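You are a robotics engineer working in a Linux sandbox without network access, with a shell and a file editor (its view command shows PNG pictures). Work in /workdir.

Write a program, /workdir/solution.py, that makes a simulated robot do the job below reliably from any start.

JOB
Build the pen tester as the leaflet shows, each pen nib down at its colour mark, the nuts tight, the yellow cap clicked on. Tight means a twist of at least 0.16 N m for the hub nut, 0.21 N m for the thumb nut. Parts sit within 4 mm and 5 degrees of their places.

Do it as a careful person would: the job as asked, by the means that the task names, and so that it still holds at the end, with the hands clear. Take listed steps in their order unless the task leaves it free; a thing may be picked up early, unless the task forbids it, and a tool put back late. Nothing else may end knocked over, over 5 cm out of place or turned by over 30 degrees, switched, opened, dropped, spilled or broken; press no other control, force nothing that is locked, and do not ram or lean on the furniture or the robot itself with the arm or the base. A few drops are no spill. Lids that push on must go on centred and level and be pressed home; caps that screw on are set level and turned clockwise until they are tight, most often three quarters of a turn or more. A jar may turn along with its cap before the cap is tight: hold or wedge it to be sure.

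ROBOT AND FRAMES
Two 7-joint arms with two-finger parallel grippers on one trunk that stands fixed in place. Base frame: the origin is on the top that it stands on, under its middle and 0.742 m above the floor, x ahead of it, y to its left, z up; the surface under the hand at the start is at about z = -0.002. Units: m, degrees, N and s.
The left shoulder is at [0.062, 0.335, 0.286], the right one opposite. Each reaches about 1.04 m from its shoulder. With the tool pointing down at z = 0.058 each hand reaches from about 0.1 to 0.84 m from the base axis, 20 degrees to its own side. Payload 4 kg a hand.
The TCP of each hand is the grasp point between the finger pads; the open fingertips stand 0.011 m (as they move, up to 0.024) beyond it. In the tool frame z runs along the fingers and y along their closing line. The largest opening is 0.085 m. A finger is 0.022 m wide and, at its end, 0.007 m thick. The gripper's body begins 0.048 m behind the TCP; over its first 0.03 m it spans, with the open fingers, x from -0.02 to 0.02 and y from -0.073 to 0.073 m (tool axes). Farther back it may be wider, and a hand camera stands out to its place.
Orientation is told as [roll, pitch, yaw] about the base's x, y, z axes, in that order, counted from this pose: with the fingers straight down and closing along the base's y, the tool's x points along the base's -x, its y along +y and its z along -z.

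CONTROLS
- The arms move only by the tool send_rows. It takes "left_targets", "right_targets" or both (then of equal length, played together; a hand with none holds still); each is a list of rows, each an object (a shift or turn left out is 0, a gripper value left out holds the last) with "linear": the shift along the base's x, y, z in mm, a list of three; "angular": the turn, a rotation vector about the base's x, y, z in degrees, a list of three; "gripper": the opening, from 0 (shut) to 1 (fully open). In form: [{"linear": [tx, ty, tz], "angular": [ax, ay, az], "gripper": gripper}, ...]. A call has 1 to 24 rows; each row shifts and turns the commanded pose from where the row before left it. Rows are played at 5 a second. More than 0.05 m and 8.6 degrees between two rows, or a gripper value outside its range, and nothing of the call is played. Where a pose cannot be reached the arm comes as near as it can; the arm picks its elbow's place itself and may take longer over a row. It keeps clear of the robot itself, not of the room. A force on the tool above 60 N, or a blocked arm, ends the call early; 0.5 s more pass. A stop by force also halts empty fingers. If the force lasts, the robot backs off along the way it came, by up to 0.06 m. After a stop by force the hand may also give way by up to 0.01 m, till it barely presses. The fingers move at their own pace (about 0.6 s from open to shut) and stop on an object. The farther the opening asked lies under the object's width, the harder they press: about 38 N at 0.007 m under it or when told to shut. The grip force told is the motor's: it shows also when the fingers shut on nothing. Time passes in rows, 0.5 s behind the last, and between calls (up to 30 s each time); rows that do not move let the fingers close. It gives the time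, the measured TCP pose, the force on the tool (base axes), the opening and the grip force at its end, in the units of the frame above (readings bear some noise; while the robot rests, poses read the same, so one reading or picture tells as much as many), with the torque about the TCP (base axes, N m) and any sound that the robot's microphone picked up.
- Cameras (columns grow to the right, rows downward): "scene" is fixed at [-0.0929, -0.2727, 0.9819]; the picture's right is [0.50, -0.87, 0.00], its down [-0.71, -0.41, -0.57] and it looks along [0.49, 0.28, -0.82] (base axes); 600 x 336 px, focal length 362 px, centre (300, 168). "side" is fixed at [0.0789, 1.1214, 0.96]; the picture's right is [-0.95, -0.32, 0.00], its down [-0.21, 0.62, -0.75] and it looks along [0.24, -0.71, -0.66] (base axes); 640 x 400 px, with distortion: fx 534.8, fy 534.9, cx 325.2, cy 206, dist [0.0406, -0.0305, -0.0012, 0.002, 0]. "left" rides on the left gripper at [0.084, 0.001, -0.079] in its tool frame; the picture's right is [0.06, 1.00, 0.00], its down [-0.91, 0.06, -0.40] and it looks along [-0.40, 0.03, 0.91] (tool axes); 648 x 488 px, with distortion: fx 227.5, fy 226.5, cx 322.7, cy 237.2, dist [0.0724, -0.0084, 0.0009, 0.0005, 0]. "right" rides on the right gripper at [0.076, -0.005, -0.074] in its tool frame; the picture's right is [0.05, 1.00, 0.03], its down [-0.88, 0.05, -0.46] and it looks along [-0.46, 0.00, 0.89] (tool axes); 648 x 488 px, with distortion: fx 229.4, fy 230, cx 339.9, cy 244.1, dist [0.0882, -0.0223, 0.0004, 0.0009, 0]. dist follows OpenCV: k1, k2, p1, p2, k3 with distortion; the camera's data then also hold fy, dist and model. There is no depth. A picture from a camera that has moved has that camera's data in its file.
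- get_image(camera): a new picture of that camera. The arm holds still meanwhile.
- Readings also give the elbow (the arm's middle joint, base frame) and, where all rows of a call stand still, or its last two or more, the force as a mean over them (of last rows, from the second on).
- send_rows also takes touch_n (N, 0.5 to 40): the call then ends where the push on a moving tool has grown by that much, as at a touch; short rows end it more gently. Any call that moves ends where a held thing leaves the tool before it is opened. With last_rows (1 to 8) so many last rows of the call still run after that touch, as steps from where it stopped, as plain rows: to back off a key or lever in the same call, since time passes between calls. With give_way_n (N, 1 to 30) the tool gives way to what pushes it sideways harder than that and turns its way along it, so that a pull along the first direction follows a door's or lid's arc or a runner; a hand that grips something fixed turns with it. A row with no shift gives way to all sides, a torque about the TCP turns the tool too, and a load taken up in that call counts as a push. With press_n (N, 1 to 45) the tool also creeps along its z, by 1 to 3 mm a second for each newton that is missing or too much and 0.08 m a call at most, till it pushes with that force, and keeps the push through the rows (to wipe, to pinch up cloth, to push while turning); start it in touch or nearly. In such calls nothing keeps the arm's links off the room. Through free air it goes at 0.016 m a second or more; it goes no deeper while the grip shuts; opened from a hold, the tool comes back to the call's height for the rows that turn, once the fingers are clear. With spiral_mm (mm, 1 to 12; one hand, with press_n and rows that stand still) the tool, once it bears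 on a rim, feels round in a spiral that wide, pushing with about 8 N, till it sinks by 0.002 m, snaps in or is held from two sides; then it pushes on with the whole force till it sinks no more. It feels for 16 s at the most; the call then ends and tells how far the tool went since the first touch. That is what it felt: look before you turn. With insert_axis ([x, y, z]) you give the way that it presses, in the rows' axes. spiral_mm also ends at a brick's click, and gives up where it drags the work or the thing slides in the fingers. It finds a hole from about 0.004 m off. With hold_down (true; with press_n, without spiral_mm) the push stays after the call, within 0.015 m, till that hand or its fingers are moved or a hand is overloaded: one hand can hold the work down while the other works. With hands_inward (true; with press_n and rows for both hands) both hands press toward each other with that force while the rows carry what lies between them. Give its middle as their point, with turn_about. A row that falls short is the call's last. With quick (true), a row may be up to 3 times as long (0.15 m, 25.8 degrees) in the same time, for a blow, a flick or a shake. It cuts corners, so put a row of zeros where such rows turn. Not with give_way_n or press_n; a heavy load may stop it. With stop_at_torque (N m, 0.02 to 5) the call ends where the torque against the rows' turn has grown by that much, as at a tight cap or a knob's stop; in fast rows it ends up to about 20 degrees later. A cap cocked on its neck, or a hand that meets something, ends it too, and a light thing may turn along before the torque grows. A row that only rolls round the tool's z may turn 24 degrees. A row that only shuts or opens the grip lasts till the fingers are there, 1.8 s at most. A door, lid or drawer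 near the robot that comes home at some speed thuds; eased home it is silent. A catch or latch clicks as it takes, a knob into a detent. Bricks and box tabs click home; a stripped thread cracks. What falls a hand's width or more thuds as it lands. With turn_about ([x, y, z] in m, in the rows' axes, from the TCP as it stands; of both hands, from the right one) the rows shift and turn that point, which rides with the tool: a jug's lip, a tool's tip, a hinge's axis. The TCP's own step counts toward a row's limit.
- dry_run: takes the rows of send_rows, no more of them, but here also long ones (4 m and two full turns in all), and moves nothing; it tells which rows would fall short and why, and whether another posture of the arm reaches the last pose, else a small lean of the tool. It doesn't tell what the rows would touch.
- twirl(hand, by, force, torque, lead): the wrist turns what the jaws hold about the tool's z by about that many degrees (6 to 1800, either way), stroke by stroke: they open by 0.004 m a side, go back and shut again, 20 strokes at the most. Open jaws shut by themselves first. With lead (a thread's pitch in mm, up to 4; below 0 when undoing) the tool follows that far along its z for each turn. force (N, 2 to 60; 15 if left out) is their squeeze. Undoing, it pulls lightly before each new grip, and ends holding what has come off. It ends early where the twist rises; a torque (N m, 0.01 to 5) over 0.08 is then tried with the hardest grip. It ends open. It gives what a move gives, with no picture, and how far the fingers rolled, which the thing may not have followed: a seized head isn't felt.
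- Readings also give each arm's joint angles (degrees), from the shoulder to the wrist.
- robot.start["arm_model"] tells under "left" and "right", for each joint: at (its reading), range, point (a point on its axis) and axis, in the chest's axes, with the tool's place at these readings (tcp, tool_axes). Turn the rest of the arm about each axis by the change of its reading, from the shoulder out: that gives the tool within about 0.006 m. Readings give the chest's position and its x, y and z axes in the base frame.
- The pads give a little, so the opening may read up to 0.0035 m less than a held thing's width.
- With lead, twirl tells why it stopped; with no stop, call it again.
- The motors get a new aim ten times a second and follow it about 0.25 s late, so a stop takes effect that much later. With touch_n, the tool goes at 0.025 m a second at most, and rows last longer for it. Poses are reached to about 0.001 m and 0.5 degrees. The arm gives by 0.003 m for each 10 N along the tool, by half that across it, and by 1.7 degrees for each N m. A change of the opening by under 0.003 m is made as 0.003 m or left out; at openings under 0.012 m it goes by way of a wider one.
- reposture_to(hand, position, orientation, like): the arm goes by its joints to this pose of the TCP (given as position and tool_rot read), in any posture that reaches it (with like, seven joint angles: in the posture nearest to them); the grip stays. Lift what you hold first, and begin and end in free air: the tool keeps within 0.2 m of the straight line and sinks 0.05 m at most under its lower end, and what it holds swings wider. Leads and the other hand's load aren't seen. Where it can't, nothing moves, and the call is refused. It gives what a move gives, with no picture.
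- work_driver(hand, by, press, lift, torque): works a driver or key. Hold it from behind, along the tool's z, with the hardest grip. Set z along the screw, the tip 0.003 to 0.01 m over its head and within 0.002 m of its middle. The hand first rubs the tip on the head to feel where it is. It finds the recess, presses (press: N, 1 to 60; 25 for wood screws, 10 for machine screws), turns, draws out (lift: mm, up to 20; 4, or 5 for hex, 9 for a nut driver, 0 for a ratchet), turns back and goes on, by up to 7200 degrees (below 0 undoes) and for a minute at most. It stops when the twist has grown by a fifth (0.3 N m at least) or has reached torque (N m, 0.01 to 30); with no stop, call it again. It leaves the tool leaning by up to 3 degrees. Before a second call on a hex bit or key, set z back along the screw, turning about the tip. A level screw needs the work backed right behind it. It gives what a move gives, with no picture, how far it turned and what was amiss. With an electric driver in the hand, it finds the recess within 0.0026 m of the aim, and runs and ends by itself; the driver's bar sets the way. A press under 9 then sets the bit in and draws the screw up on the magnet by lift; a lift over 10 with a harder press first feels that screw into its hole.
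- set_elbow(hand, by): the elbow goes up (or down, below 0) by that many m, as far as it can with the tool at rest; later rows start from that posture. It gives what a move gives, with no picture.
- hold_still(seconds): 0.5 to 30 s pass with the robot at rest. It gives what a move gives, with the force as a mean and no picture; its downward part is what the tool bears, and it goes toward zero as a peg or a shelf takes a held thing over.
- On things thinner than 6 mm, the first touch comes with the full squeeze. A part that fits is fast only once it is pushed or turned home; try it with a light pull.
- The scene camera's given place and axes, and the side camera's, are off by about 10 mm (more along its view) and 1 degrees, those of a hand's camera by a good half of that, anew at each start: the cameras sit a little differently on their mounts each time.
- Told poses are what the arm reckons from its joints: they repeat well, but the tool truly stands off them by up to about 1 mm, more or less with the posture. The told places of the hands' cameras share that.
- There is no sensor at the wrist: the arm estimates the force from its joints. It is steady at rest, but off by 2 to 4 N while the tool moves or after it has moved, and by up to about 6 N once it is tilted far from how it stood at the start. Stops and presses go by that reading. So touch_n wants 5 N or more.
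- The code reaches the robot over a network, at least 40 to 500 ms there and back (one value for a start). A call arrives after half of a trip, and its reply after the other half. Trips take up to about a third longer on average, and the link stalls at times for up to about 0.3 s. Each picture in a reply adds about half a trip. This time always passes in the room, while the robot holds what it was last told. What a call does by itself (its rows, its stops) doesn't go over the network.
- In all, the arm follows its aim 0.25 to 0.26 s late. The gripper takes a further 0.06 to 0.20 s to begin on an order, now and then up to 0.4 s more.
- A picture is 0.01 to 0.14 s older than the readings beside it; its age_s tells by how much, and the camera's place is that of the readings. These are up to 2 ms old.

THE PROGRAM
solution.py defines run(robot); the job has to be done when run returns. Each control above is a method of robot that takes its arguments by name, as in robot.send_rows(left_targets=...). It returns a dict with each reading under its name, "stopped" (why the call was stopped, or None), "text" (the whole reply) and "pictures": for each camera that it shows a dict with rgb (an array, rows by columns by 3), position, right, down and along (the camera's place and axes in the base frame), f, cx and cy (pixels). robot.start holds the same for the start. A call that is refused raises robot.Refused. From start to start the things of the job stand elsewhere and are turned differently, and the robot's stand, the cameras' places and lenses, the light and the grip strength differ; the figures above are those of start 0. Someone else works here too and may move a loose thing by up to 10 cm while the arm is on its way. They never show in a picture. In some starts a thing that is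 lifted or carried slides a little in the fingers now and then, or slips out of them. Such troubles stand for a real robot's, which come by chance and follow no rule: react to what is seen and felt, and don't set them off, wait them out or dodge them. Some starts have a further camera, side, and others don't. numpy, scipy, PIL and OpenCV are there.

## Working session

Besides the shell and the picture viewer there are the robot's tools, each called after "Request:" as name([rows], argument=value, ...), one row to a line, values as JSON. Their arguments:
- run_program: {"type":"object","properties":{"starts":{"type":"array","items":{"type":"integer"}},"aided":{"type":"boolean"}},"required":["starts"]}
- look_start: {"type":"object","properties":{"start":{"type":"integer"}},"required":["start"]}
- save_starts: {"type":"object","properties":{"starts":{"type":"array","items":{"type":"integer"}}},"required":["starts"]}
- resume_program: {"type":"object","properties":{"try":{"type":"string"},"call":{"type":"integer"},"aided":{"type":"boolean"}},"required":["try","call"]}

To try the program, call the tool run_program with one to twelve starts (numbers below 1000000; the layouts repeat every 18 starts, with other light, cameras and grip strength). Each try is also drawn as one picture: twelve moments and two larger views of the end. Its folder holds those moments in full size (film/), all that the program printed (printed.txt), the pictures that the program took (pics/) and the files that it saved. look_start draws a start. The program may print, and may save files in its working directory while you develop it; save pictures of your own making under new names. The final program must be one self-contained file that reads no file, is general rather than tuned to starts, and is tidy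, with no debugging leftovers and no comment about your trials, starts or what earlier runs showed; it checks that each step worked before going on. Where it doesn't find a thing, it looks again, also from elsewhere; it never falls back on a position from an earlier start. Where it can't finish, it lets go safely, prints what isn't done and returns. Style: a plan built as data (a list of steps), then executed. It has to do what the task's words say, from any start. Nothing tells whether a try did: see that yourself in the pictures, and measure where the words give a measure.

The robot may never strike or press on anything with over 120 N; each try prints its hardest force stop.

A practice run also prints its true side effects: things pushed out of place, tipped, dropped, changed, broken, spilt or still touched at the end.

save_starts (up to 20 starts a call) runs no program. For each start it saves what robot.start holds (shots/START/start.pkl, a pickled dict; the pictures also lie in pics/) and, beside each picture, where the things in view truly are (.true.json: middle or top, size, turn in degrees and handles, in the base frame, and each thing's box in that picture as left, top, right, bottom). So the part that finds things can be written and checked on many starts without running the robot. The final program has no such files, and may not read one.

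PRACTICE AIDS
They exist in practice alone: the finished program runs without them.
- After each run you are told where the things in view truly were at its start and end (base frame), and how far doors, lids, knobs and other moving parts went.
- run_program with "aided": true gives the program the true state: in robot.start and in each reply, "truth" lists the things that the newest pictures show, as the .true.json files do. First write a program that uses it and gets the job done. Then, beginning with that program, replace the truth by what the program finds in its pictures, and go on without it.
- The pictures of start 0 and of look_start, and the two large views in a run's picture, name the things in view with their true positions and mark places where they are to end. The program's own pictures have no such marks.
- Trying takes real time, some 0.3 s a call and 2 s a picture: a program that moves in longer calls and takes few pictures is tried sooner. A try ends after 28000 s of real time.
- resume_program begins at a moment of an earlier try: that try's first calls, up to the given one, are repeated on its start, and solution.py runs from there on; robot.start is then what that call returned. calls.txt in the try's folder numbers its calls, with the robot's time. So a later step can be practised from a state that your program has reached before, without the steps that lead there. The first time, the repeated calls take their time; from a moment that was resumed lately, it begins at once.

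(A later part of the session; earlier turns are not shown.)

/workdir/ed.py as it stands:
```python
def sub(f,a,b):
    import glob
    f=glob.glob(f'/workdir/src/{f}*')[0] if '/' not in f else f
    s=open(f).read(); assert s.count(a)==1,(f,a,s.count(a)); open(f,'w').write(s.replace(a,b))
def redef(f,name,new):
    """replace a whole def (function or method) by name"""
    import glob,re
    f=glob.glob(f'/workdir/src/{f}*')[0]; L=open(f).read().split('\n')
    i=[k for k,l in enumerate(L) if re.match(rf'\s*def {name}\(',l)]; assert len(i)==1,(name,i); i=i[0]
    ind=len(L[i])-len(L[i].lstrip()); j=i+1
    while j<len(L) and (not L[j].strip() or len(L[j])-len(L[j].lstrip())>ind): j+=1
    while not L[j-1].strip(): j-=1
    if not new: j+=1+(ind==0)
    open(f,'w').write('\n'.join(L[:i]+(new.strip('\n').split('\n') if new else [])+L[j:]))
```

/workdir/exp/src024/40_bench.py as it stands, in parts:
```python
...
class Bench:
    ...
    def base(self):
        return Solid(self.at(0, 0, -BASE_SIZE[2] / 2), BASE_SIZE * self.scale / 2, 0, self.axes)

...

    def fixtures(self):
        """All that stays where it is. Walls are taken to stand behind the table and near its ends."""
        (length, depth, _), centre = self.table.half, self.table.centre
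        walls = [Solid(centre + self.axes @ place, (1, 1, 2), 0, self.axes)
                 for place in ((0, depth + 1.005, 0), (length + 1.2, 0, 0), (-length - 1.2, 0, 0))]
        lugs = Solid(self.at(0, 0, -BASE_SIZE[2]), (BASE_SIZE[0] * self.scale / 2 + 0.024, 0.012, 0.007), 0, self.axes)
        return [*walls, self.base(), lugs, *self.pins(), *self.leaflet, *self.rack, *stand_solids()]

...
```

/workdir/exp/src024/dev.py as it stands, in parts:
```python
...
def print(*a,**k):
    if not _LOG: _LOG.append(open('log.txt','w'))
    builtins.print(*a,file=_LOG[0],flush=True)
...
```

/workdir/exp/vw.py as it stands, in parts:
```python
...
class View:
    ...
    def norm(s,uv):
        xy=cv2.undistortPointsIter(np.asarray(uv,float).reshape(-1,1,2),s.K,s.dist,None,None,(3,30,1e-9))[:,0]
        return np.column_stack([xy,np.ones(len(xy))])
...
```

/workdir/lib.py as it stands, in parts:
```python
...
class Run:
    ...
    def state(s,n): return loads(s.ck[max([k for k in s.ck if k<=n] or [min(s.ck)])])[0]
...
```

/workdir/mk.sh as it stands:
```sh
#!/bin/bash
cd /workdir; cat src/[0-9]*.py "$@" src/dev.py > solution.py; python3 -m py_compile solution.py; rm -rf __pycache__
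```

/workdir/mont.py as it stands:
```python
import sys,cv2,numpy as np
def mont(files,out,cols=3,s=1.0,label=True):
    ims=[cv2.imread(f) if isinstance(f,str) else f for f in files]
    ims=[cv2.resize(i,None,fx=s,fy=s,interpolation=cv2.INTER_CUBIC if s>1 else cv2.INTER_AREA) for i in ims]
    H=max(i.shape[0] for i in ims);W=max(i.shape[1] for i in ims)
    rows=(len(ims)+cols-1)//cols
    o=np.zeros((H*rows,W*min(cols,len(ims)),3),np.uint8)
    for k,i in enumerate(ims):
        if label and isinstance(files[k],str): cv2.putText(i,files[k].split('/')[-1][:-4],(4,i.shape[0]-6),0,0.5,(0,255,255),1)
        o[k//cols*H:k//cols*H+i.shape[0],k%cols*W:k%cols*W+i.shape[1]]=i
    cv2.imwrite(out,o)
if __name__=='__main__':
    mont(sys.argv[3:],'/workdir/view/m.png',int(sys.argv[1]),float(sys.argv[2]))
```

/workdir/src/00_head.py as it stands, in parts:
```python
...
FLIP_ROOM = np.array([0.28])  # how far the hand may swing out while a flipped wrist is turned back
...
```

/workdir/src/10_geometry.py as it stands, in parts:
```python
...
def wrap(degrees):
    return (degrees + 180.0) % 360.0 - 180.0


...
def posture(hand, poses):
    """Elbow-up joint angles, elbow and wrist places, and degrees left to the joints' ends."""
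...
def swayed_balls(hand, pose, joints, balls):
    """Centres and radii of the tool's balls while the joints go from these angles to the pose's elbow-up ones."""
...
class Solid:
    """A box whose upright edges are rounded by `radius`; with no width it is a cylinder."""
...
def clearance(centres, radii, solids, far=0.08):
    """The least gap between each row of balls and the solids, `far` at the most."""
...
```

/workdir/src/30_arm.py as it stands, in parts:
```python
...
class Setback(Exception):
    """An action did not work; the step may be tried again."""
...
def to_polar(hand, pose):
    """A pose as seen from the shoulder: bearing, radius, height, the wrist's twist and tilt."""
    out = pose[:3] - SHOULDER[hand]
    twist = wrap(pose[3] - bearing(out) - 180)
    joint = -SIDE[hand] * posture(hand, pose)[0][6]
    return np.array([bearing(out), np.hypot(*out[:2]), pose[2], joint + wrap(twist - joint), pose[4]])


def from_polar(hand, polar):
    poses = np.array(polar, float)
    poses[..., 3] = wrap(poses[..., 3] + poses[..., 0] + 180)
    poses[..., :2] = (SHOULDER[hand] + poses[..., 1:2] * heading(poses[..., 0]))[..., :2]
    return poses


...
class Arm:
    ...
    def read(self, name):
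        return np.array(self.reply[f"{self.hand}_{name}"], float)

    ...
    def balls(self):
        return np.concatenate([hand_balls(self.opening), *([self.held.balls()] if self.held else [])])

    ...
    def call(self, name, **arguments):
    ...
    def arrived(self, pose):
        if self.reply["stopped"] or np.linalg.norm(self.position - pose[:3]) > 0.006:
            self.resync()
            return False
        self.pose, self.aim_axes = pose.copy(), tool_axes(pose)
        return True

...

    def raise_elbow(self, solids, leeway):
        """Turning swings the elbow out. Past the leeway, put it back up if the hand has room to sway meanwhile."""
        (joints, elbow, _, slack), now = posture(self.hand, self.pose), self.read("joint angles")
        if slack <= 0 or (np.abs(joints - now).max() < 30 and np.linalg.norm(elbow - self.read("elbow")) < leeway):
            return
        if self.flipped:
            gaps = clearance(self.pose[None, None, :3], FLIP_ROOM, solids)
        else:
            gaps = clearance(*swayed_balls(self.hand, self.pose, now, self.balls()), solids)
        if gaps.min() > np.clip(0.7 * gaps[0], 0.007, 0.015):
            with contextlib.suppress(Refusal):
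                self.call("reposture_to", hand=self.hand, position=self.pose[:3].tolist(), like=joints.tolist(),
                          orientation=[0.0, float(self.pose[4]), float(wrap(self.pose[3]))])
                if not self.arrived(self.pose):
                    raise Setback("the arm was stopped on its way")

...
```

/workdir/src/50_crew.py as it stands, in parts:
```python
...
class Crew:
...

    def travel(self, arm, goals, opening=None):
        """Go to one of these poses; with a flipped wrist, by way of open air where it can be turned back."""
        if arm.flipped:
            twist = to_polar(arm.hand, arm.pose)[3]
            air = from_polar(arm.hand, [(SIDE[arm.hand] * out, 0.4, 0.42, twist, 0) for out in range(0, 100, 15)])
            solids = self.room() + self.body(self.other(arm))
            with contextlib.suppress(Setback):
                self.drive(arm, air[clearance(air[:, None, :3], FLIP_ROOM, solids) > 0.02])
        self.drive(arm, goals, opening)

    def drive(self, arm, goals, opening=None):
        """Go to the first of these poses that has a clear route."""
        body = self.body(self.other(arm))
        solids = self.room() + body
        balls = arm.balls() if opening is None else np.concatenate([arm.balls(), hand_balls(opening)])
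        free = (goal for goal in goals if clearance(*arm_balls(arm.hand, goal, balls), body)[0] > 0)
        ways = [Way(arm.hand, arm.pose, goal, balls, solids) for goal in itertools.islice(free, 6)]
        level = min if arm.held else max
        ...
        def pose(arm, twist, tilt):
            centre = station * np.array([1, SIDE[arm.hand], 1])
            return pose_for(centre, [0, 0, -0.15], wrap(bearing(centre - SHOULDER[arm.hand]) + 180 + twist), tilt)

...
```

```bash
cd /workdir && python3 - <<'E'
from ed import *
sub('40','''    def fixtures(self):
        """All that stays where it is. Walls are taken to stand behind the table and near its ends."""
        (length, depth, _), centre = self.table.half, self.table.centre
        walls = [Solid(centre + self.axes @ place, (1, 1, 2), 0, self.axes)
                 for place in ((0, depth + 1.005, 0), (length + 1.2, 0, 0), (-length - 1.2, 0, 0))]
''','''    def walls(self):
        """Walls are taken to stand behind the table and near its ends."""
        (length, depth, _), centre = self.table.half, self.table.centre
        return [Solid(centre + self.axes @ place, (1, 1, 2), 0, self.axes)
                for place in ((0, depth + 1.005, 0), (length + 1.2, 0, 0), (-length - 1.2, 0, 0))]

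    def fixtures(self):
        """All that stays where it is."""
''')
sub('40','return [*walls, self.base()','return [*self.walls(), self.base()')
redef('30','raise_elbow','''
    def reposture(self):
        """Take the elbow-up posture at the present pose, if the robot finds a way there."""
        with contextlib.suppress(Refusal):
            self.call("reposture_to", hand=self.hand, position=self.pose[:3].tolist(),
                      orientation=[0.0, float(self.pose[4]), float(wrap(self.pose[3]))],
                      like=posture(self.hand, self.pose)[0].tolist())
            if not self.arrived(self.pose):
                raise Setback("the arm was stopped on its way")

    def raise_elbow(self, solids, leeway):
        """Turning swings the elbow out. Past the leeway, put it back up if the hand has room to sway meanwhile."""
        (joints, elbow, _, slack), now = posture(self.hand, self.pose), self.read("joint angles")
        astray = np.abs(joints - now).max() >= 30 or np.linalg.norm(elbow - self.read("elbow")) >= leeway
        if astray and slack > 0 and not self.flipped:
            gaps = clearance(*swayed_balls(self.hand, self.pose, now, self.balls()), solids)
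            if gaps.min() > np.clip(0.7 * gaps[0], 0.007, 0.015):
                self.reposture()
''')
redef('50','travel','''
    def travel(self, arm, goals, opening=None):
        """Go to one of these poses, with the wrist the right way round."""
        if arm.flipped:
            with contextlib.suppress(Setback):
                self.turn_wrist_back(arm)
        self.drive(arm, goals, opening)

    def turn_wrist_back(self, arm):
        """This is done in open air, since the hand swings far out meanwhile."""
        twist = to_polar(arm.hand, arm.pose)[3]
        air = from_polar(arm.hand, [(out, radius, 0.42, twist, 0)
                                    for out in range(-80, 81, 20) for radius in (0.3, 0.4, 0.5)])
        gaps = clearance(air[:, None, :3], FLIP_ROOM, self.bench.walls() + self.bench.leaflet)
        self.drive(arm, air[gaps > 0][np.argsort(-gaps[gaps > 0])])
        arm.reposture()
''')
E
cat > t44.py <<'E'
from lib import *
for d in sorted(glob.glob('runs/02[34]*')):
    R=Run(d[5:]); o=[]
    for n in (300,500,700):
        b=R.state(n); arm=b.active
        arm.follow=lambda route,*a:o.append((arm.hand[0],route[-1].round(2).tolist())); arm.reposture=lambda:0
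        try: b.turn_wrist_back(arm)
        except Setback as e: o.append((arm.hand,str(e)))
    print(d[5:],*o)
E
python3 t44.py | cut -c1-170; ./mk.sh
```

```text
023_start80 ('r', [0.34, -0.23, 0.42, -62.22, 0.0]) ('l', [0.11, 0.03, 0.42, -112.36, 0.0]) ('r', [0.34, -0.23, 0.42, -75.85, 0.0])
023_start81 ('l', [0.11, 0.03, 0.42, -0.09, 0.0]) ('l', [0.11, 0.03, 0.42, -154.89, 0.0]) ('l', [0.11, 0.03, 0.42, 28.92, 0.0])
023_start83 ('r', [0.11, -0.63, 0.42, 24.35, 0.0]) ('r', [0.11, -0.63, 0.42, -111.32, 0.0]) ('r', [0.11, -0.63, 0.42, -120.35, 0.0])
023_start85 ('l', [0.11, 0.03, 0.42, -133.16, 0.0]) ('l', [0.11, 0.03, 0.42, -115.01, 0.0]) ('l', [0.11, 0.03, 0.42, -139.09, 0.0])
023_start86 ('r', [0.44, -0.47, 0.42, -78.32, 0.0]) ('r', [0.44, -0.47, 0.42, -119.66, 0.0]) ('l', [0.11, 0.03, 0.42, 95.03, 0.0])
023_start88 ('l', [0.11, 0.03, 0.42, 87.17, 0.0]) ('r', [0.11, -0.03, 0.42, -120.68, 0.0]) ('l', [0.11, 0.03, 0.42, -147.22, 0.0])
023_start92 ('r', [0.34, -0.23, 0.42, 109.12, 0.0]) ('l', [0.11, 0.03, 0.42, -20.37, 0.0]) ('l', [0.11, 0.03, 0.42, 104.33, 0.0])
023_start94 ('l', [0.11, 0.03, 0.42, -179.44, 0.0]) ('r', [0.11, -0.63, 0.42, -167.94, 0.0]) ('l', [0.11, 0.03, 0.42, -179.53, 0.0])
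023_start95 ('r', [0.44, -0.47, 0.42, 108.93, 0.0]) ('r', [0.44, -0.47, 0.42, -101.12, 0.0]) ('l', [0.11, 0.03, 0.42, -148.13, 0.0])
024_start22 ('l', [0.11, 0.03, 0.42, -178.83, 0.0]) ('l', [0.11, 0.03, 0.42, 172.58, 0.0]) ('r', [0.11, -0.63, 0.42, 154.75, 0.0])
024_start63 ('l', [0.11, 0.03, 0.42, 131.06, 0.0]) ('l', [0.11, 0.03, 0.42, -169.86, 0.0]) ('l', [0.11, 0.03, 0.42, 179.38, 0.0])
024_start64 ('r', [0.11, -0.63, 0.42, -49.6, 0.0]) ('l', [0.11, 0.03, 0.42, 156.65, 0.0]) ('l', [0.11, 0.03, 0.42, 116.73, 0.0])
024_start66 ('r', [0.29, -0.52, 0.42, -120.14, 0.0]) ('r', [0.29, -0.52, 0.42, 57.92, 0.0]) ('l', [0.11, 0.03, 0.42, -166.37, 0.0])
024_start70 ('l', [0.11, 0.03, 0.42, -51.21, 0.0]) ('l', [0.11, 0.03, 0.42, 13.49, 0.0]) ('r', [0.11, -0.03, 0.42, 171.28, 0.0])
024_start94 ('l', [0.11, 0.03, 0.42, -179.12, 0.0]) ('l', [0.11, 0.03, 0.42, -11.21, 0.0]) ('r', [0.11, -0.63, 0.42, -179.39, 0.0])
024_start96 ('l', [0.11, 0.03, 0.42, -110.21, 0.0]) ('l', [0.11, 0.03, 0.42, -99.29, 0.0]) ('l', [0.11, 0.03, 0.42, -22.62, 0.0])
024_start97 ('l', [0.11, 0.03, 0.42, -174.12, 0.0]) ('l', [0.11, 0.03, 0.42, -154.39, 0.0]) ('l', [0.11, 0.03, 0.42, 3.22, 0.0])
024_start98 ('l', [0.11, 0.03, 0.42, -94.17, 0.0]) ('l', [0.11, 0.03, 0.42, -94.17, 0.0]) ('l', [0.11, 0.03, 0.42, -94.17, 0.0])
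```

```bash
cd /workdir && python3 - <<'E'
from ed import *
sub('50','for out in range(-80, 81, 20) for radius in (0.3, 0.4, 0.5)])','for out in (0, 20, -20, 40, -40, 60, -60) for radius in (0.4, 0.3, 0.5)])')
sub('50','air[gaps > 0][np.argsort(-gaps[gaps > 0])]','air[gaps > 0]')
E
python3 t44.py | cut -c1-170 | grep -c "no clear"; ./mk.sh
```

```text
0
```

Request:
run_program(starts=[98,69,78,21,24,25,29,31,39], aided=true)

```text
start 98: the program ran to its end; ended at 1730 s after 725 calls; force stops 0; side effects: none; picture: runs/025_start98/film.png
truly, at the start (base frame, m): drive wheel middle [0.172, 0.766, 0.008], turned -82.0 degrees; thrust bearing middle [0.495, 0.062, 0.001], turned -91.0 degrees; test plate middle [0.095, 0.584, 0.007], turned -142.0 degrees; pillar middle [0.319, -0.04, 0.033], turned -81.0 degrees; pillar middle [0.399, -0.147, 0.033], turned 150.0 degrees; pen bridge middle [0.22, -0.019, 0.001], turned -79.0 degrees; guide bush middle [0.287, 0.65, 0.012], turned -166.0 degrees; test pen middle [0.364, 0.633, 0.07], turned -84.0 degrees; pen weight middle [0.253, 0.098, 0.007], turned 93.0 degrees; guide bush middle [0.292, 0.488, 0.012], turned 163.0 degrees; test pen middle [0.373, 0.578, 0.07], turned -84.0 degrees; pen weight middle [0.167, 0.16, 0.007], turned -164.0 degrees; guide bush middle [0.06, -0.07, 0.012], turned -142.0 degrees; test pen middle [0.358, 0.689, 0.07], turned -84.0 degrees; pen weight middle [0.358, 0.078, 0.007], turned -124.0 degrees; shaft cap middle [0.118, -0.013, 0.003], turned 54.0 degrees
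truly, at the end (base frame, m): drive wheel middle [0.22, 0.209, 0.043], turned 166.0 degrees; thrust bearing middle [0.283, 0.303, 0.036], turned -85.0 degrees; test plate middle [0.283, 0.304, 0.055], turned 131.0 degrees; pillar middle [0.27, 0.43, 0.068], turned -65.0 degrees; pillar middle [0.295, 0.177, 0.068], turned 157.0 degrees; pen bridge middle [0.283, 0.303, 0.113], turned -84.0 degrees; guide bush middle [0.279, 0.344, 0.112], turned 89.0 degrees; test pen middle [0.276, 0.382, 0.119], turned -86.0 degrees; pen weight middle [0.282, 0.344, 0.187], turned 48.0 degrees; guide bush middle [0.289, 0.243, 0.112], turned 96.0 degrees; test pen middle [0.28, 0.344, 0.119], turned -108.0 degrees; pen weight middle [0.288, 0.241, 0.187], turned 164.0 degrees; guide bush middle [0.275, 0.382, 0.112], turned 18.0 degrees; test pen middle [0.289, 0.243, 0.119], turned -118.0 degrees; pen weight middle [0.276, 0.38, 0.187], turned -18.0 degrees; shaft cap middle [0.22, 0.209, 0.066], turned 51.0 degrees
#437 fit thumb nut at the right stud: the thumb nut is no longer where it was
BUILT
real 1526 cpu 91

start 69: the program ran to its end; ended at 1599 s after 785 calls; force stops 0; side effects: none; picture: runs/025_start69/film.png
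truly, at the start (base frame, m): drive wheel middle [0.186, -0.061, 0.009], turned 85.0 degrees; thrust bearing middle [0.268, -0.446, 0.002], turned 77.0 degrees; test plate middle [0.231, 0.153, 0.008], turned -76.0 degrees; pillar middle [0.401, -0.337, 0.031], turned -42.0 degrees; pillar middle [0.3, -0.392, 0.031], turned 109.0 degrees; pen bridge middle [0.04, -0.528, 0.002], turned -136.0 degrees; guide bush middle [0.409, -0.435, 0.012], turned -115.0 degrees; test pen middle [0.452, 0.085, 0.065], turned -98.0 degrees; pen weight middle [0.385, 0.251, 0.008], turned -154.0 degrees; guide bush middle [0.155, -0.515, 0.012], turned -127.0 degrees; test pen middle [0.445, 0.034, 0.065], turned -98.0 degrees; pen weight middle [0.408, -0.259, 0.008], turned 41.0 degrees; guide bush middle [0.332, 0.272, 0.012], turned 4.0 degrees; test pen middle [0.46, 0.135, 0.065], turned -98.0 degrees; pen weight middle [0.327, -0.747, 0.008], turned -163.0 degrees; shaft cap middle [0.139, -0.307, 0.004], turned 49.0 degrees
truly, at the end (base frame, m): drive wheel middle [0.216, -0.285, 0.041], turned 47.0 degrees; thrust bearing middle [0.291, -0.215, 0.035], turned -176.0 degrees; test plate middle [0.291, -0.214, 0.051], turned -154.0 degrees; pillar middle [0.308, -0.1, 0.064], turned -11.0 degrees; pillar middle [0.275, -0.33, 0.064], turned 120.0 degrees; pen bridge middle [0.291, -0.215, 0.104], turned -98.0 degrees; guide bush middle [0.283, -0.269, 0.103], turned -124.0 degrees; test pen middle [0.302, -0.144, 0.11], turned -147.0 degrees; pen weight middle [0.297, -0.18, 0.172], turned -113.0 degrees; guide bush middle [0.302, -0.143, 0.103], turned 27.0 degrees; test pen middle [0.297, -0.179, 0.11], turned -116.0 degrees; pen weight middle [0.284, -0.27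, 0.171], turned 43.0 degrees; guide bush middle [0.297, -0.178, 0.103], turned -85.0 degrees; test pen middle [0.284, -0.269, 0.11], turned -87.0 degrees; pen weight middle [0.302, -0.144, 0.172], turned -73.0 degrees; shaft cap middle [0.215, -0.284, 0.061], turned 92.0 degrees
#361 fit bridge at the spindle: the bridge slipped out of the fingers
#474 fit thumb nut at the right stud: the thumb nut slipped out of the fingers
#584 fit bush at the blue mark: the bush is no longer where it was
BUILT
real 1410 cpu 128

start 78: the program ran to its end; ended at 1359 s after 717 calls; force stops 0; side effects: none; picture: runs/025_start78/film.png
truly, at the start (base frame, m): drive wheel middle [0.541, -0.032, 0.008], turned -72.0 degrees; thrust bearing middle [0.453, -0.158, 0.001], turned -9.0 degrees; test plate middle [0.07, 0.523, 0.007], turned 6.0 degrees; pillar middle [0.359, -0.099, 0.032], turned 14.0 degrees; pillar middle [0.409, -0.247, 0.032], turned 112.0 degrees; pen bridge middle [0.156, 0.01, 0.001], turned -108.0 degrees; guide bush middle [0.277, 0.057, 0.012], turned 48.0 degrees; test pen middle [0.502, 0.587, 0.066], turned -95.0 degrees; pen weight middle [0.37, 0.739, 0.007], turned 127.0 degrees; guide bush middle [0.295, 0.669, 0.012], turned 115.0 degrees; test pen middle [0.497, 0.534, 0.066], turned -95.0 degrees; pen weight middle [0.454, 0.103, 0.007], turned 115.0 degrees; guide bush middle [0.224, 0.386, 0.012], turned -180.0 degrees; test pen middle [0.507, 0.639, 0.066], turned -95.0 degrees; pen weight middle [0.363, -0.206, 0.007], turned -94.0 degrees; shaft cap middle [0.265, 0.422, 0.003], turned 93.0 degrees
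truly, at the end (base frame, m): drive wheel middle [0.283, 0.204, 0.042], turned -7.0 degrees; thrust bearing middle [0.357, 0.279, 0.035], turned 16.0 degrees; test plate middle [0.357, 0.279, 0.052], turned -69.0 degrees; pillar middle [0.368, 0.398, 0.065], turned 69.0 degrees; pillar middle [0.346, 0.16, 0.065], turned -143.0 degrees; pen bridge middle [0.357, 0.279, 0.107], turned -95.0 degrees; guide bush middle [0.361, 0.317, 0.106], turned 74.0 degrees; test pen middle [0.364, 0.353, 0.112], turned -130.0 degrees; pen weight middle [0.362, 0.317, 0.176], turned 41.0 degrees; guide bush middle [0.364, 0.353, 0.106], turned 117.0 degrees; test pen middle [0.361, 0.317, 0.112], turned -141.0 degrees; pen weight middle [0.353, 0.224, 0.176], turned 100.0 degrees; guide bush middle [0.352, 0.223, 0.106], turned 155.0 degrees; test pen middle [0.353, 0.224, 0.112], turned -171.0 degrees; pen weight middle [0.364, 0.351, 0.176], turned -50.0 degrees; shaft cap middle [0.283, 0.204, 0.063], turned 20.0 degrees
#160 fit cap at the shaft: the fingers did not get hold of the cap
BUILT
real 1328 cpu 136

start 21: the program ran to its end; ended at 1680 s after 687 calls; force stops 0; side effects: none; picture: runs/025_start21/film.png
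truly, at the start (base frame, m): drive wheel middle [0.324, 0.025, 0.01], turned -153.0 degrees; thrust bearing middle [0.39, -0.021, 0.003], turned -128.0 degrees; test plate middle [0.229, 0.521, 0.009], turned 43.0 degrees; pillar middle [0.448, 0.015, 0.037], turned 69.0 degrees; pillar middle [0.288, 0.063, 0.037], turned 157.0 degrees; pen bridge middle [0.168, 0.008, 0.003], turned -94.0 degrees; guide bush middle [0.497, 0.674, 0.015], turned -78.0 degrees; test pen middle [0.458, 0.57, 0.076], turned -92.0 degrees; pen weight middle [0.163, 0.213, 0.009], turned 79.0 degrees; guide bush middle [0.306, 0.804, 0.015], turned -106.0 degrees; test pen middle [0.455, 0.511, 0.076], turned -92.0 degrees; pen weight middle [-0.002, 0.104, 0.009], turned 150.0 degrees; guide bush middle [0.306, -0.228, 0.015], turned 48.0 degrees; test pen middle [0.46, 0.629, 0.076], turned -92.0 degrees; pen weight middle [0.055, 0.6, 0.009], turned 101.0 degrees; shaft cap middle [0.476, 0.191, 0.005], turned 130.0 degrees
truly, at the end (base frame, m): drive wheel middle [0.248, 0.167, 0.048], turned -96.0 degrees; thrust bearing middle [0.327, 0.256, 0.041], turned -151.0 degrees; test plate middle [0.327, 0.256, 0.06], turned -20.0 degrees; pillar middle [0.321, 0.121, 0.075], turned 46.0 degrees; pillar middle [0.333, 0.39, 0.075], turned -125.0 degrees; pen bridge middle [0.328, 0.255, 0.121], turned -93.0 degrees; guide bush middle [0.325, 0.192, 0.12], turned -150.0 degrees; test pen middle [0.332, 0.34, 0.128], turned -146.0 degrees; pen weight middle [0.325, 0.195, 0.199], turned 36.0 degrees; guide bush middle [0.331, 0.34, 0.12], turned -149.0 degrees; test pen middle [0.33, 0.299, 0.128], turned -125.0 degrees; pen weight middle [0.331, 0.3, 0.199], turned 7.0 degrees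; guide bush middle [0.329, 0.299, 0.12], turned 86.0 degrees; test pen middle [0.325, 0.193, 0.128], turned -116.0 degrees; pen weight middle [0.333, 0.341, 0.199], turned 89.0 degrees; shaft cap middle [0.248, 0.166, 0.072], turned 128.0 degrees
#166 fit cap at the shaft: the cap is the other way round
BUILT
real 1448 cpu 98

start 24: the program ran to its end; ended at 1460 s after 718 calls; force stops 0; side effects: none; picture: runs/025_start24/film.png
truly, at the start (base frame, m): drive wheel middle [0.541, -0.032, 0.008], turned -72.0 degrees; thrust bearing middle [0.453, -0.158, 0.001], turned -9.0 degrees; test plate middle [0.07, 0.523, 0.007], turned 6.0 degrees; pillar middle [0.359, -0.099, 0.032], turned 14.0 degrees; pillar middle [0.409, -0.247, 0.032], turned 112.0 degrees; pen bridge middle [0.156, 0.01, 0.001], turned -108.0 degrees; guide bush middle [0.277, 0.057, 0.012], turned 48.0 degrees; test pen middle [0.502, 0.587, 0.066], turned -95.0 degrees; pen weight middle [0.37, 0.739, 0.007], turned 127.0 degrees; guide bush middle [0.295, 0.669, 0.012], turned 115.0 degrees; test pen middle [0.497, 0.534, 0.066], turned -95.0 degrees; pen weight middle [0.454, 0.103, 0.007], turned 115.0 degrees; guide bush middle [0.224, 0.386, 0.012], turned -180.0 degrees; test pen middle [0.507, 0.639, 0.066], turned -95.0 degrees; pen weight middle [0.363, -0.206, 0.007], turned -94.0 degrees; shaft cap middle [0.265, 0.422, 0.003], turned 93.0 degrees
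truly, at the end (base frame, m): drive wheel middle [0.283, 0.204, 0.042], turned -69.0 degrees; thrust bearing middle [0.357, 0.279, 0.035], turned 67.0 degrees; test plate middle [0.357, 0.279, 0.052], turned -78.0 degrees; pillar middle [0.368, 0.398, 0.065], turned 79.0 degrees; pillar middle [0.346, 0.16, 0.065], turned -143.0 degrees; pen bridge middle [0.357, 0.279, 0.107], turned -95.0 degrees; guide bush middle [0.361, 0.318, 0.106], turned 74.0 degrees; test pen middle [0.365, 0.353, 0.112], turned -111.0 degrees; pen weight middle [0.363, 0.317, 0.176], turned 41.0 degrees; guide bush middle [0.365, 0.354, 0.106], turned 118.0 degrees; test pen middle [0.362, 0.317, 0.112], turned -120.0 degrees; pen weight middle [0.354, 0.224, 0.176], turned 120.0 degrees; guide bush middle [0.352, 0.223, 0.106], turned 157.0 degrees; test pen middle [0.353, 0.223, 0.112], turned -111.0 degrees; pen weight middle [0.366, 0.352, 0.176], turned -80.0 degrees; shaft cap middle [0.283, 0.204, 0.063], turned 30.0 degrees
#230 fit hub nut at the spindle: the hub nut is no longer where it was
BUILT
real 1501 cpu 172

start 25: the program ran to its end; ended at 1772 s after 806 calls; force stops 0; side effects: none; picture: runs/025_start25/film.png
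truly, at the start (base frame, m): drive wheel middle [0.468, 0.088, 0.013], turned 165.0 degrees; thrust bearing middle [0.206, -0.445, 0.005], turned -178.0 degrees; test plate middle [0.26, 0.309, 0.012], turned 93.0 degrees; pillar middle [0.516, -0.18, 0.038], turned 33.0 degrees; pillar middle [0.426, -0.202, 0.038], turned -30.0 degrees; pen bridge middle [0.095, -0.205, 0.005], turned -12.0 degrees; guide bush middle [0.461, 0.161, 0.017], turned 136.0 degrees; test pen middle [0.447, 0.354, 0.076], turned -92.0 degrees; pen weight middle [0.581, 0.382, 0.012], turned -114.0 degrees; guide bush middle [0.08, 0.509, 0.017], turned -129.0 degrees; test pen middle [0.445, 0.296, 0.076], turned -92.0 degrees; pen weight middle [0.464, -0.099, 0.012], turned 49.0 degrees; guide bush middle [0.105, 0.017, 0.017], turned -124.0 degrees; test pen middle [0.449, 0.411, 0.076], turned -92.0 degrees; pen weight middle [0.426, -0.454, 0.012], turned 159.0 degrees; shaft cap middle [0.402, -0.303, 0.007], turned 154.0 degrees
truly, at the end (base frame, m): drive wheel middle [0.248, -0.049, 0.049], turned 144.0 degrees; thrust bearing middle [0.323, 0.039, 0.042], turned 121.0 degrees; test plate middle [0.323, 0.039, 0.061], turned 52.0 degrees; pillar middle [0.319, -0.092, 0.075], turned 21.0 degrees; pillar middle [0.327, 0.168, 0.075], turned -54.0 degrees; pen bridge middle [0.324, 0.039, 0.12], turned -92.0 degrees; guide bush middle [0.322, -0.023, 0.119], turned 84.0 degrees; test pen middle [0.325, 0.12, 0.126], turned -95.0 degrees; pen weight middle [0.327, 0.08, 0.195], turned -136.0 degrees; guide bush middle [0.326, 0.12, 0.119], turned 70.0 degrees; test pen middle [0.325, 0.08, 0.126], turned -163.0 degrees; pen weight middle [0.321, -0.024, 0.195], turned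 33.0 degrees; guide bush middle [0.325, 0.08, 0.119], turned -115.0 degrees; test pen middle [0.322, -0.024, 0.126], turned -114.0 degrees; pen weight middle [0.324, 0.119, 0.195], turned -103.0 degrees; shaft cap middle [0.248, -0.049, 0.072], turned -117.0 degrees
#123 fit bearing at the spindle: the fingers did not get hold of the bearing
#370 fit bridge at the spindle: the bridge slipped out of the fingers
#380 fit bridge at the spindle: index 326 is out of bounds for axis 1 with size 256
#388 fit bridge at the spindle: index 327 is out of bounds for axis 1 with size 256
#396 fit bridge at the spindle: index 330 is out of bounds for axis 1 with size 256
#404 fit bridge at the spindle: index 322 is out of bounds for axis 1 with size 256
#412 fit bridge at the spindle: index 326 is out of bounds for axis 1 with size 256
BUILT
real 1711 cpu 214

start 29: the program ran to its end; ended at 1721 s after 775 calls; force stops 0; side effects: none; picture: runs/025_start29/film.png
truly, at the start (base frame, m): drive wheel middle [0.175, -0.184, 0.009], turned 165.0 degrees; thrust bearing middle [0.208, -0.55, 0.002], turned -46.0 degrees; test plate middle [0.176, 0.131, 0.008], turned -88.0 degrees; pillar middle [0.617, -0.396, 0.035], turned -64.0 degrees; pillar middle [0.369, -0.641, 0.035], turned 135.0 degrees; pen bridge middle [0.283, -0.505, 0.002], turned -81.0 degrees; guide bush middle [0.347, -0.362, 0.013], turned 119.0 degrees; test pen middle [0.425, 0.17, 0.074], turned -82.0 degrees; pen weight middle [0.468, -0.525, 0.008], turned 39.0 degrees; guide bush middle [0.125, -0.036, 0.013], turned 10.0 degrees; test pen middle [0.432, 0.112, 0.074], turned -82.0 degrees; pen weight middle [0.169, -0.293, 0.008], turned -28.0 degrees; guide bush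 middle [0.308, 0.327, 0.013], turned -91.0 degrees; test pen middle [0.417, 0.228, 0.074], turned -82.0 degrees; pen weight middle [0.343, 0.07, 0.008], turned 3.0 degrees; shaft cap middle [0.403, -0.341, 0.004], turned -29.0 degrees
truly, at the end (base frame, m): drive wheel middle [0.289, -0.262, 0.046], turned -158.0 degrees; test plate middle [0.351, -0.161, 0.058], turned -168.0 degrees; pillar middle [0.333, -0.029, 0.073], turned -26.0 degrees; pillar middle [0.368, -0.293, 0.073], turned -158.0 degrees; pen bridge middle [0.351, -0.162, 0.119], turned -83.0 degrees; guide bush middle [0.359, -0.224, 0.118], turned 137.0 degrees; test pen middle [0.341, -0.08, 0.125], turned -126.0 degrees; pen weight middle [0.342, -0.081, 0.196], turned 46.0 degrees; guide bush middle [0.345, -0.12, 0.118], turned 0.0 degrees; test pen middle [0.345, -0.12, 0.125], turned -96.0 degrees; pen weight middle [0.344, -0.121, 0.196], turned 70.0 degrees; guide bush middle [0.341, -0.08, 0.118], turned -96.0 degrees; test pen middle [0.359, -0.225, 0.125], turned -125.0 degrees; pen weight middle [0.36, -0.226, 0.196], turned -29.0 degrees; shaft cap middle [0.289, -0.262, 0.07], turned 28.0 degrees; hub nut middle [0.351, -0.162, 0.079], turned 153.0 degrees
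BUILT
real 1543 cpu 93

start 31: the program ran to its end; ended at 1812 s after 851 calls; force stops 0; side effects: none; picture: runs/025_start31/film.png
truly, at the start (base frame, m): drive wheel middle [0.424, -0.256, 0.007], turned -152.0 degrees; thrust bearing middle [0.483, -0.098, 0.0], turned -89.0 degrees; test plate middle [0.39, 0.534, 0.006], turned 1.0 degrees; pillar middle [0.264, 0.077, 0.03], turned -150.0 degrees; pillar middle [0.18, 0.066, 0.03], turned 51.0 degrees; pen bridge middle [0.131, 0.23, 0.0], turned 81.0 degrees; guide bush middle [0.22, -0.071, 0.01], turned -96.0 degrees; test pen middle [0.518, 0.523, 0.064], turned -104.0 degrees; pen weight middle [0.208, 0.594, 0.006], turned -121.0 degrees; guide bush middle [0.319, -0.083, 0.01], turned -48.0 degrees; test pen middle [0.505, 0.472, 0.064], turned -104.0 degrees; pen weight middle [0.471, -0.041, 0.006], turned 139.0 degrees; guide bush middle [0.468, 0.393, 0.01], turned -132.0 degrees; test pen middle [0.53, 0.574, 0.064], turned -104.0 degrees; pen weight middle [0.241, -0.015, 0.006], turned -1.0 degrees; shaft cap middle [0.52, 0.664, 0.002], turned 139.0 degrees
truly, at the end (base frame, m): drive wheel middle [0.244, 0.177, 0.04], turned -115.0 degrees; test plate middle [0.328, 0.24, 0.05], turned -12.0 degrees; pillar middle [0.356, 0.355, 0.063], turned -94.0 degrees; pillar middle [0.299, 0.125, 0.063], turned 46.0 degrees; pen bridge middle [0.328, 0.241, 0.105], turned -104.0 degrees; guide bush middle [0.346, 0.313, 0.104], turned 30.0 degrees; test pen middle [0.347, 0.312, 0.11], turned -107.0 degrees; pen weight middle [0.347, 0.311, 0.173], turned -115.0 degrees; guide bush middle [0.337, 0.278, 0.104], turned -22.0 degrees; test pen middle [0.338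, 0.278, 0.11], turned -148.0 degrees; pen weight middle [0.339, 0.277, 0.173], turned 155.0 degrees; guide bush middle [0.314, 0.186, 0.104], turned 154.0 degrees; test pen middle [0.314, 0.187, 0.11], turned -107.0 degrees; pen weight middle [0.315, 0.188, 0.173], turned 55.0 degrees; shaft cap middle [0.243, 0.177, 0.061], turned 38.0 degrees; hub nut middle [0.327, 0.24, 0.069], turned -153.0 degrees
#820 fit weight at the red mark: the weight is no longer where it was
BUILT
real 1832 cpu 245

start 39: the program ran to its end; ended at 3988 s after 1908 calls; force stops 0; side effects: none; picture: runs/025_start39/film.png
truly, at the start (base frame, m): drive wheel middle [0.324, 0.025, 0.01], turned -153.0 degrees; thrust bearing middle [0.39, -0.021, 0.003], turned -128.0 degrees; test plate middle [0.229, 0.521, 0.009], turned 43.0 degrees; pillar middle [0.448, 0.015, 0.037], turned 69.0 degrees; pillar middle [0.288, 0.063, 0.037], turned 157.0 degrees; pen bridge middle [0.168, 0.008, 0.003], turned -94.0 degrees; guide bush middle [0.497, 0.674, 0.015], turned -78.0 degrees; test pen middle [0.458, 0.57, 0.076], turned -92.0 degrees; pen weight middle [0.163, 0.213, 0.009], turned 79.0 degrees; guide bush middle [0.306, 0.804, 0.015], turned -106.0 degrees; test pen middle [0.455, 0.511, 0.076], turned -92.0 degrees; pen weight middle [-0.002, 0.104, 0.009], turned 150.0 degrees; guide bush middle [0.306, -0.228, 0.015], turned 48.0 degrees; test pen middle [0.46, 0.629, 0.076], turned -92.0 degrees; pen weight middle [0.055, 0.6, 0.009], turned 101.0 degrees; shaft cap middle [0.476, 0.191, 0.005], turned 130.0 degrees
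truly, at the end (base frame, m): drive wheel middle [0.248, 0.166, 0.048], turned -165.0 degrees; thrust bearing middle [0.327, 0.256, 0.041], turned -70.0 degrees; test plate middle [0.327, 0.256, 0.06], turned -8.0 degrees; pillar middle [0.321, 0.122, 0.075], turned 88.0 degrees; pillar middle [0.332, 0.39, 0.075], turned -155.0 degrees; pen bridge middle [0.327, 0.256, 0.121], turned -92.0 degrees; guide bush middle [0.325, 0.193, 0.12], turned -153.0 degrees; test pen middle [0.331, 0.34, 0.128], turned -98.0 degrees; pen weight middle [0.262, -0.021, 0.012], turned 180.0 degrees; guide bush middle [0.331, 0.339, 0.12], turned 178.0 degrees; test pen middle [0.329, 0.299, 0.127], turned -145.0 degrees; pen weight middle [0.325, 0.196, 0.199], turned -10.0 degrees; guide bush middle [0.329, 0.299, 0.12], turned 88.0 degrees; test pen middle [0.324, 0.193, 0.127], turned 167.0 degrees; pen weight middle [0.332, 0.299, 0.199], turned 58.0 degrees; shaft cap middle [0.248, 0.166, 0.072], turned 118.0 degrees
#782 fit weight at the green mark: the weight did not go down to its place
#792 fit weight at the green mark: the weight is no longer where it was
#826 fit weight at the green mark: the weight did not go down to its place
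#864 fit weight at the green mark: the weight did not go down to its place
#901 fit weight at the green mark: the weight did not go down to its place
#920 fit weight at the green mark: the weight slipped out of the fingers
#1019 fit weight at the green mark: the weight did not go down to its place
#1055 fit weight at the green mark: the weight did not go down to its place
#1095 fit weight at the green mark: the weight did not go down to its place
#1131 fit weight at the green mark: the weight did not go down to its place
#1195 fit weight at the red mark: the weight slipped out of the fingers
#1237 fit weight at the red mark: the weight slipped out of the fingers
#1466 fit weight at the red mark: the weight was not found
#1517 fit weight at the red mark: the weight did not go down to its place
#1535 fit weight at the red mark: the weight is no longer where it was
#1752 fit weight at the red mark: the weight is no longer where it was
#1907 fit weight at the red mark: the weight was not found
real 4009 cpu 762
```

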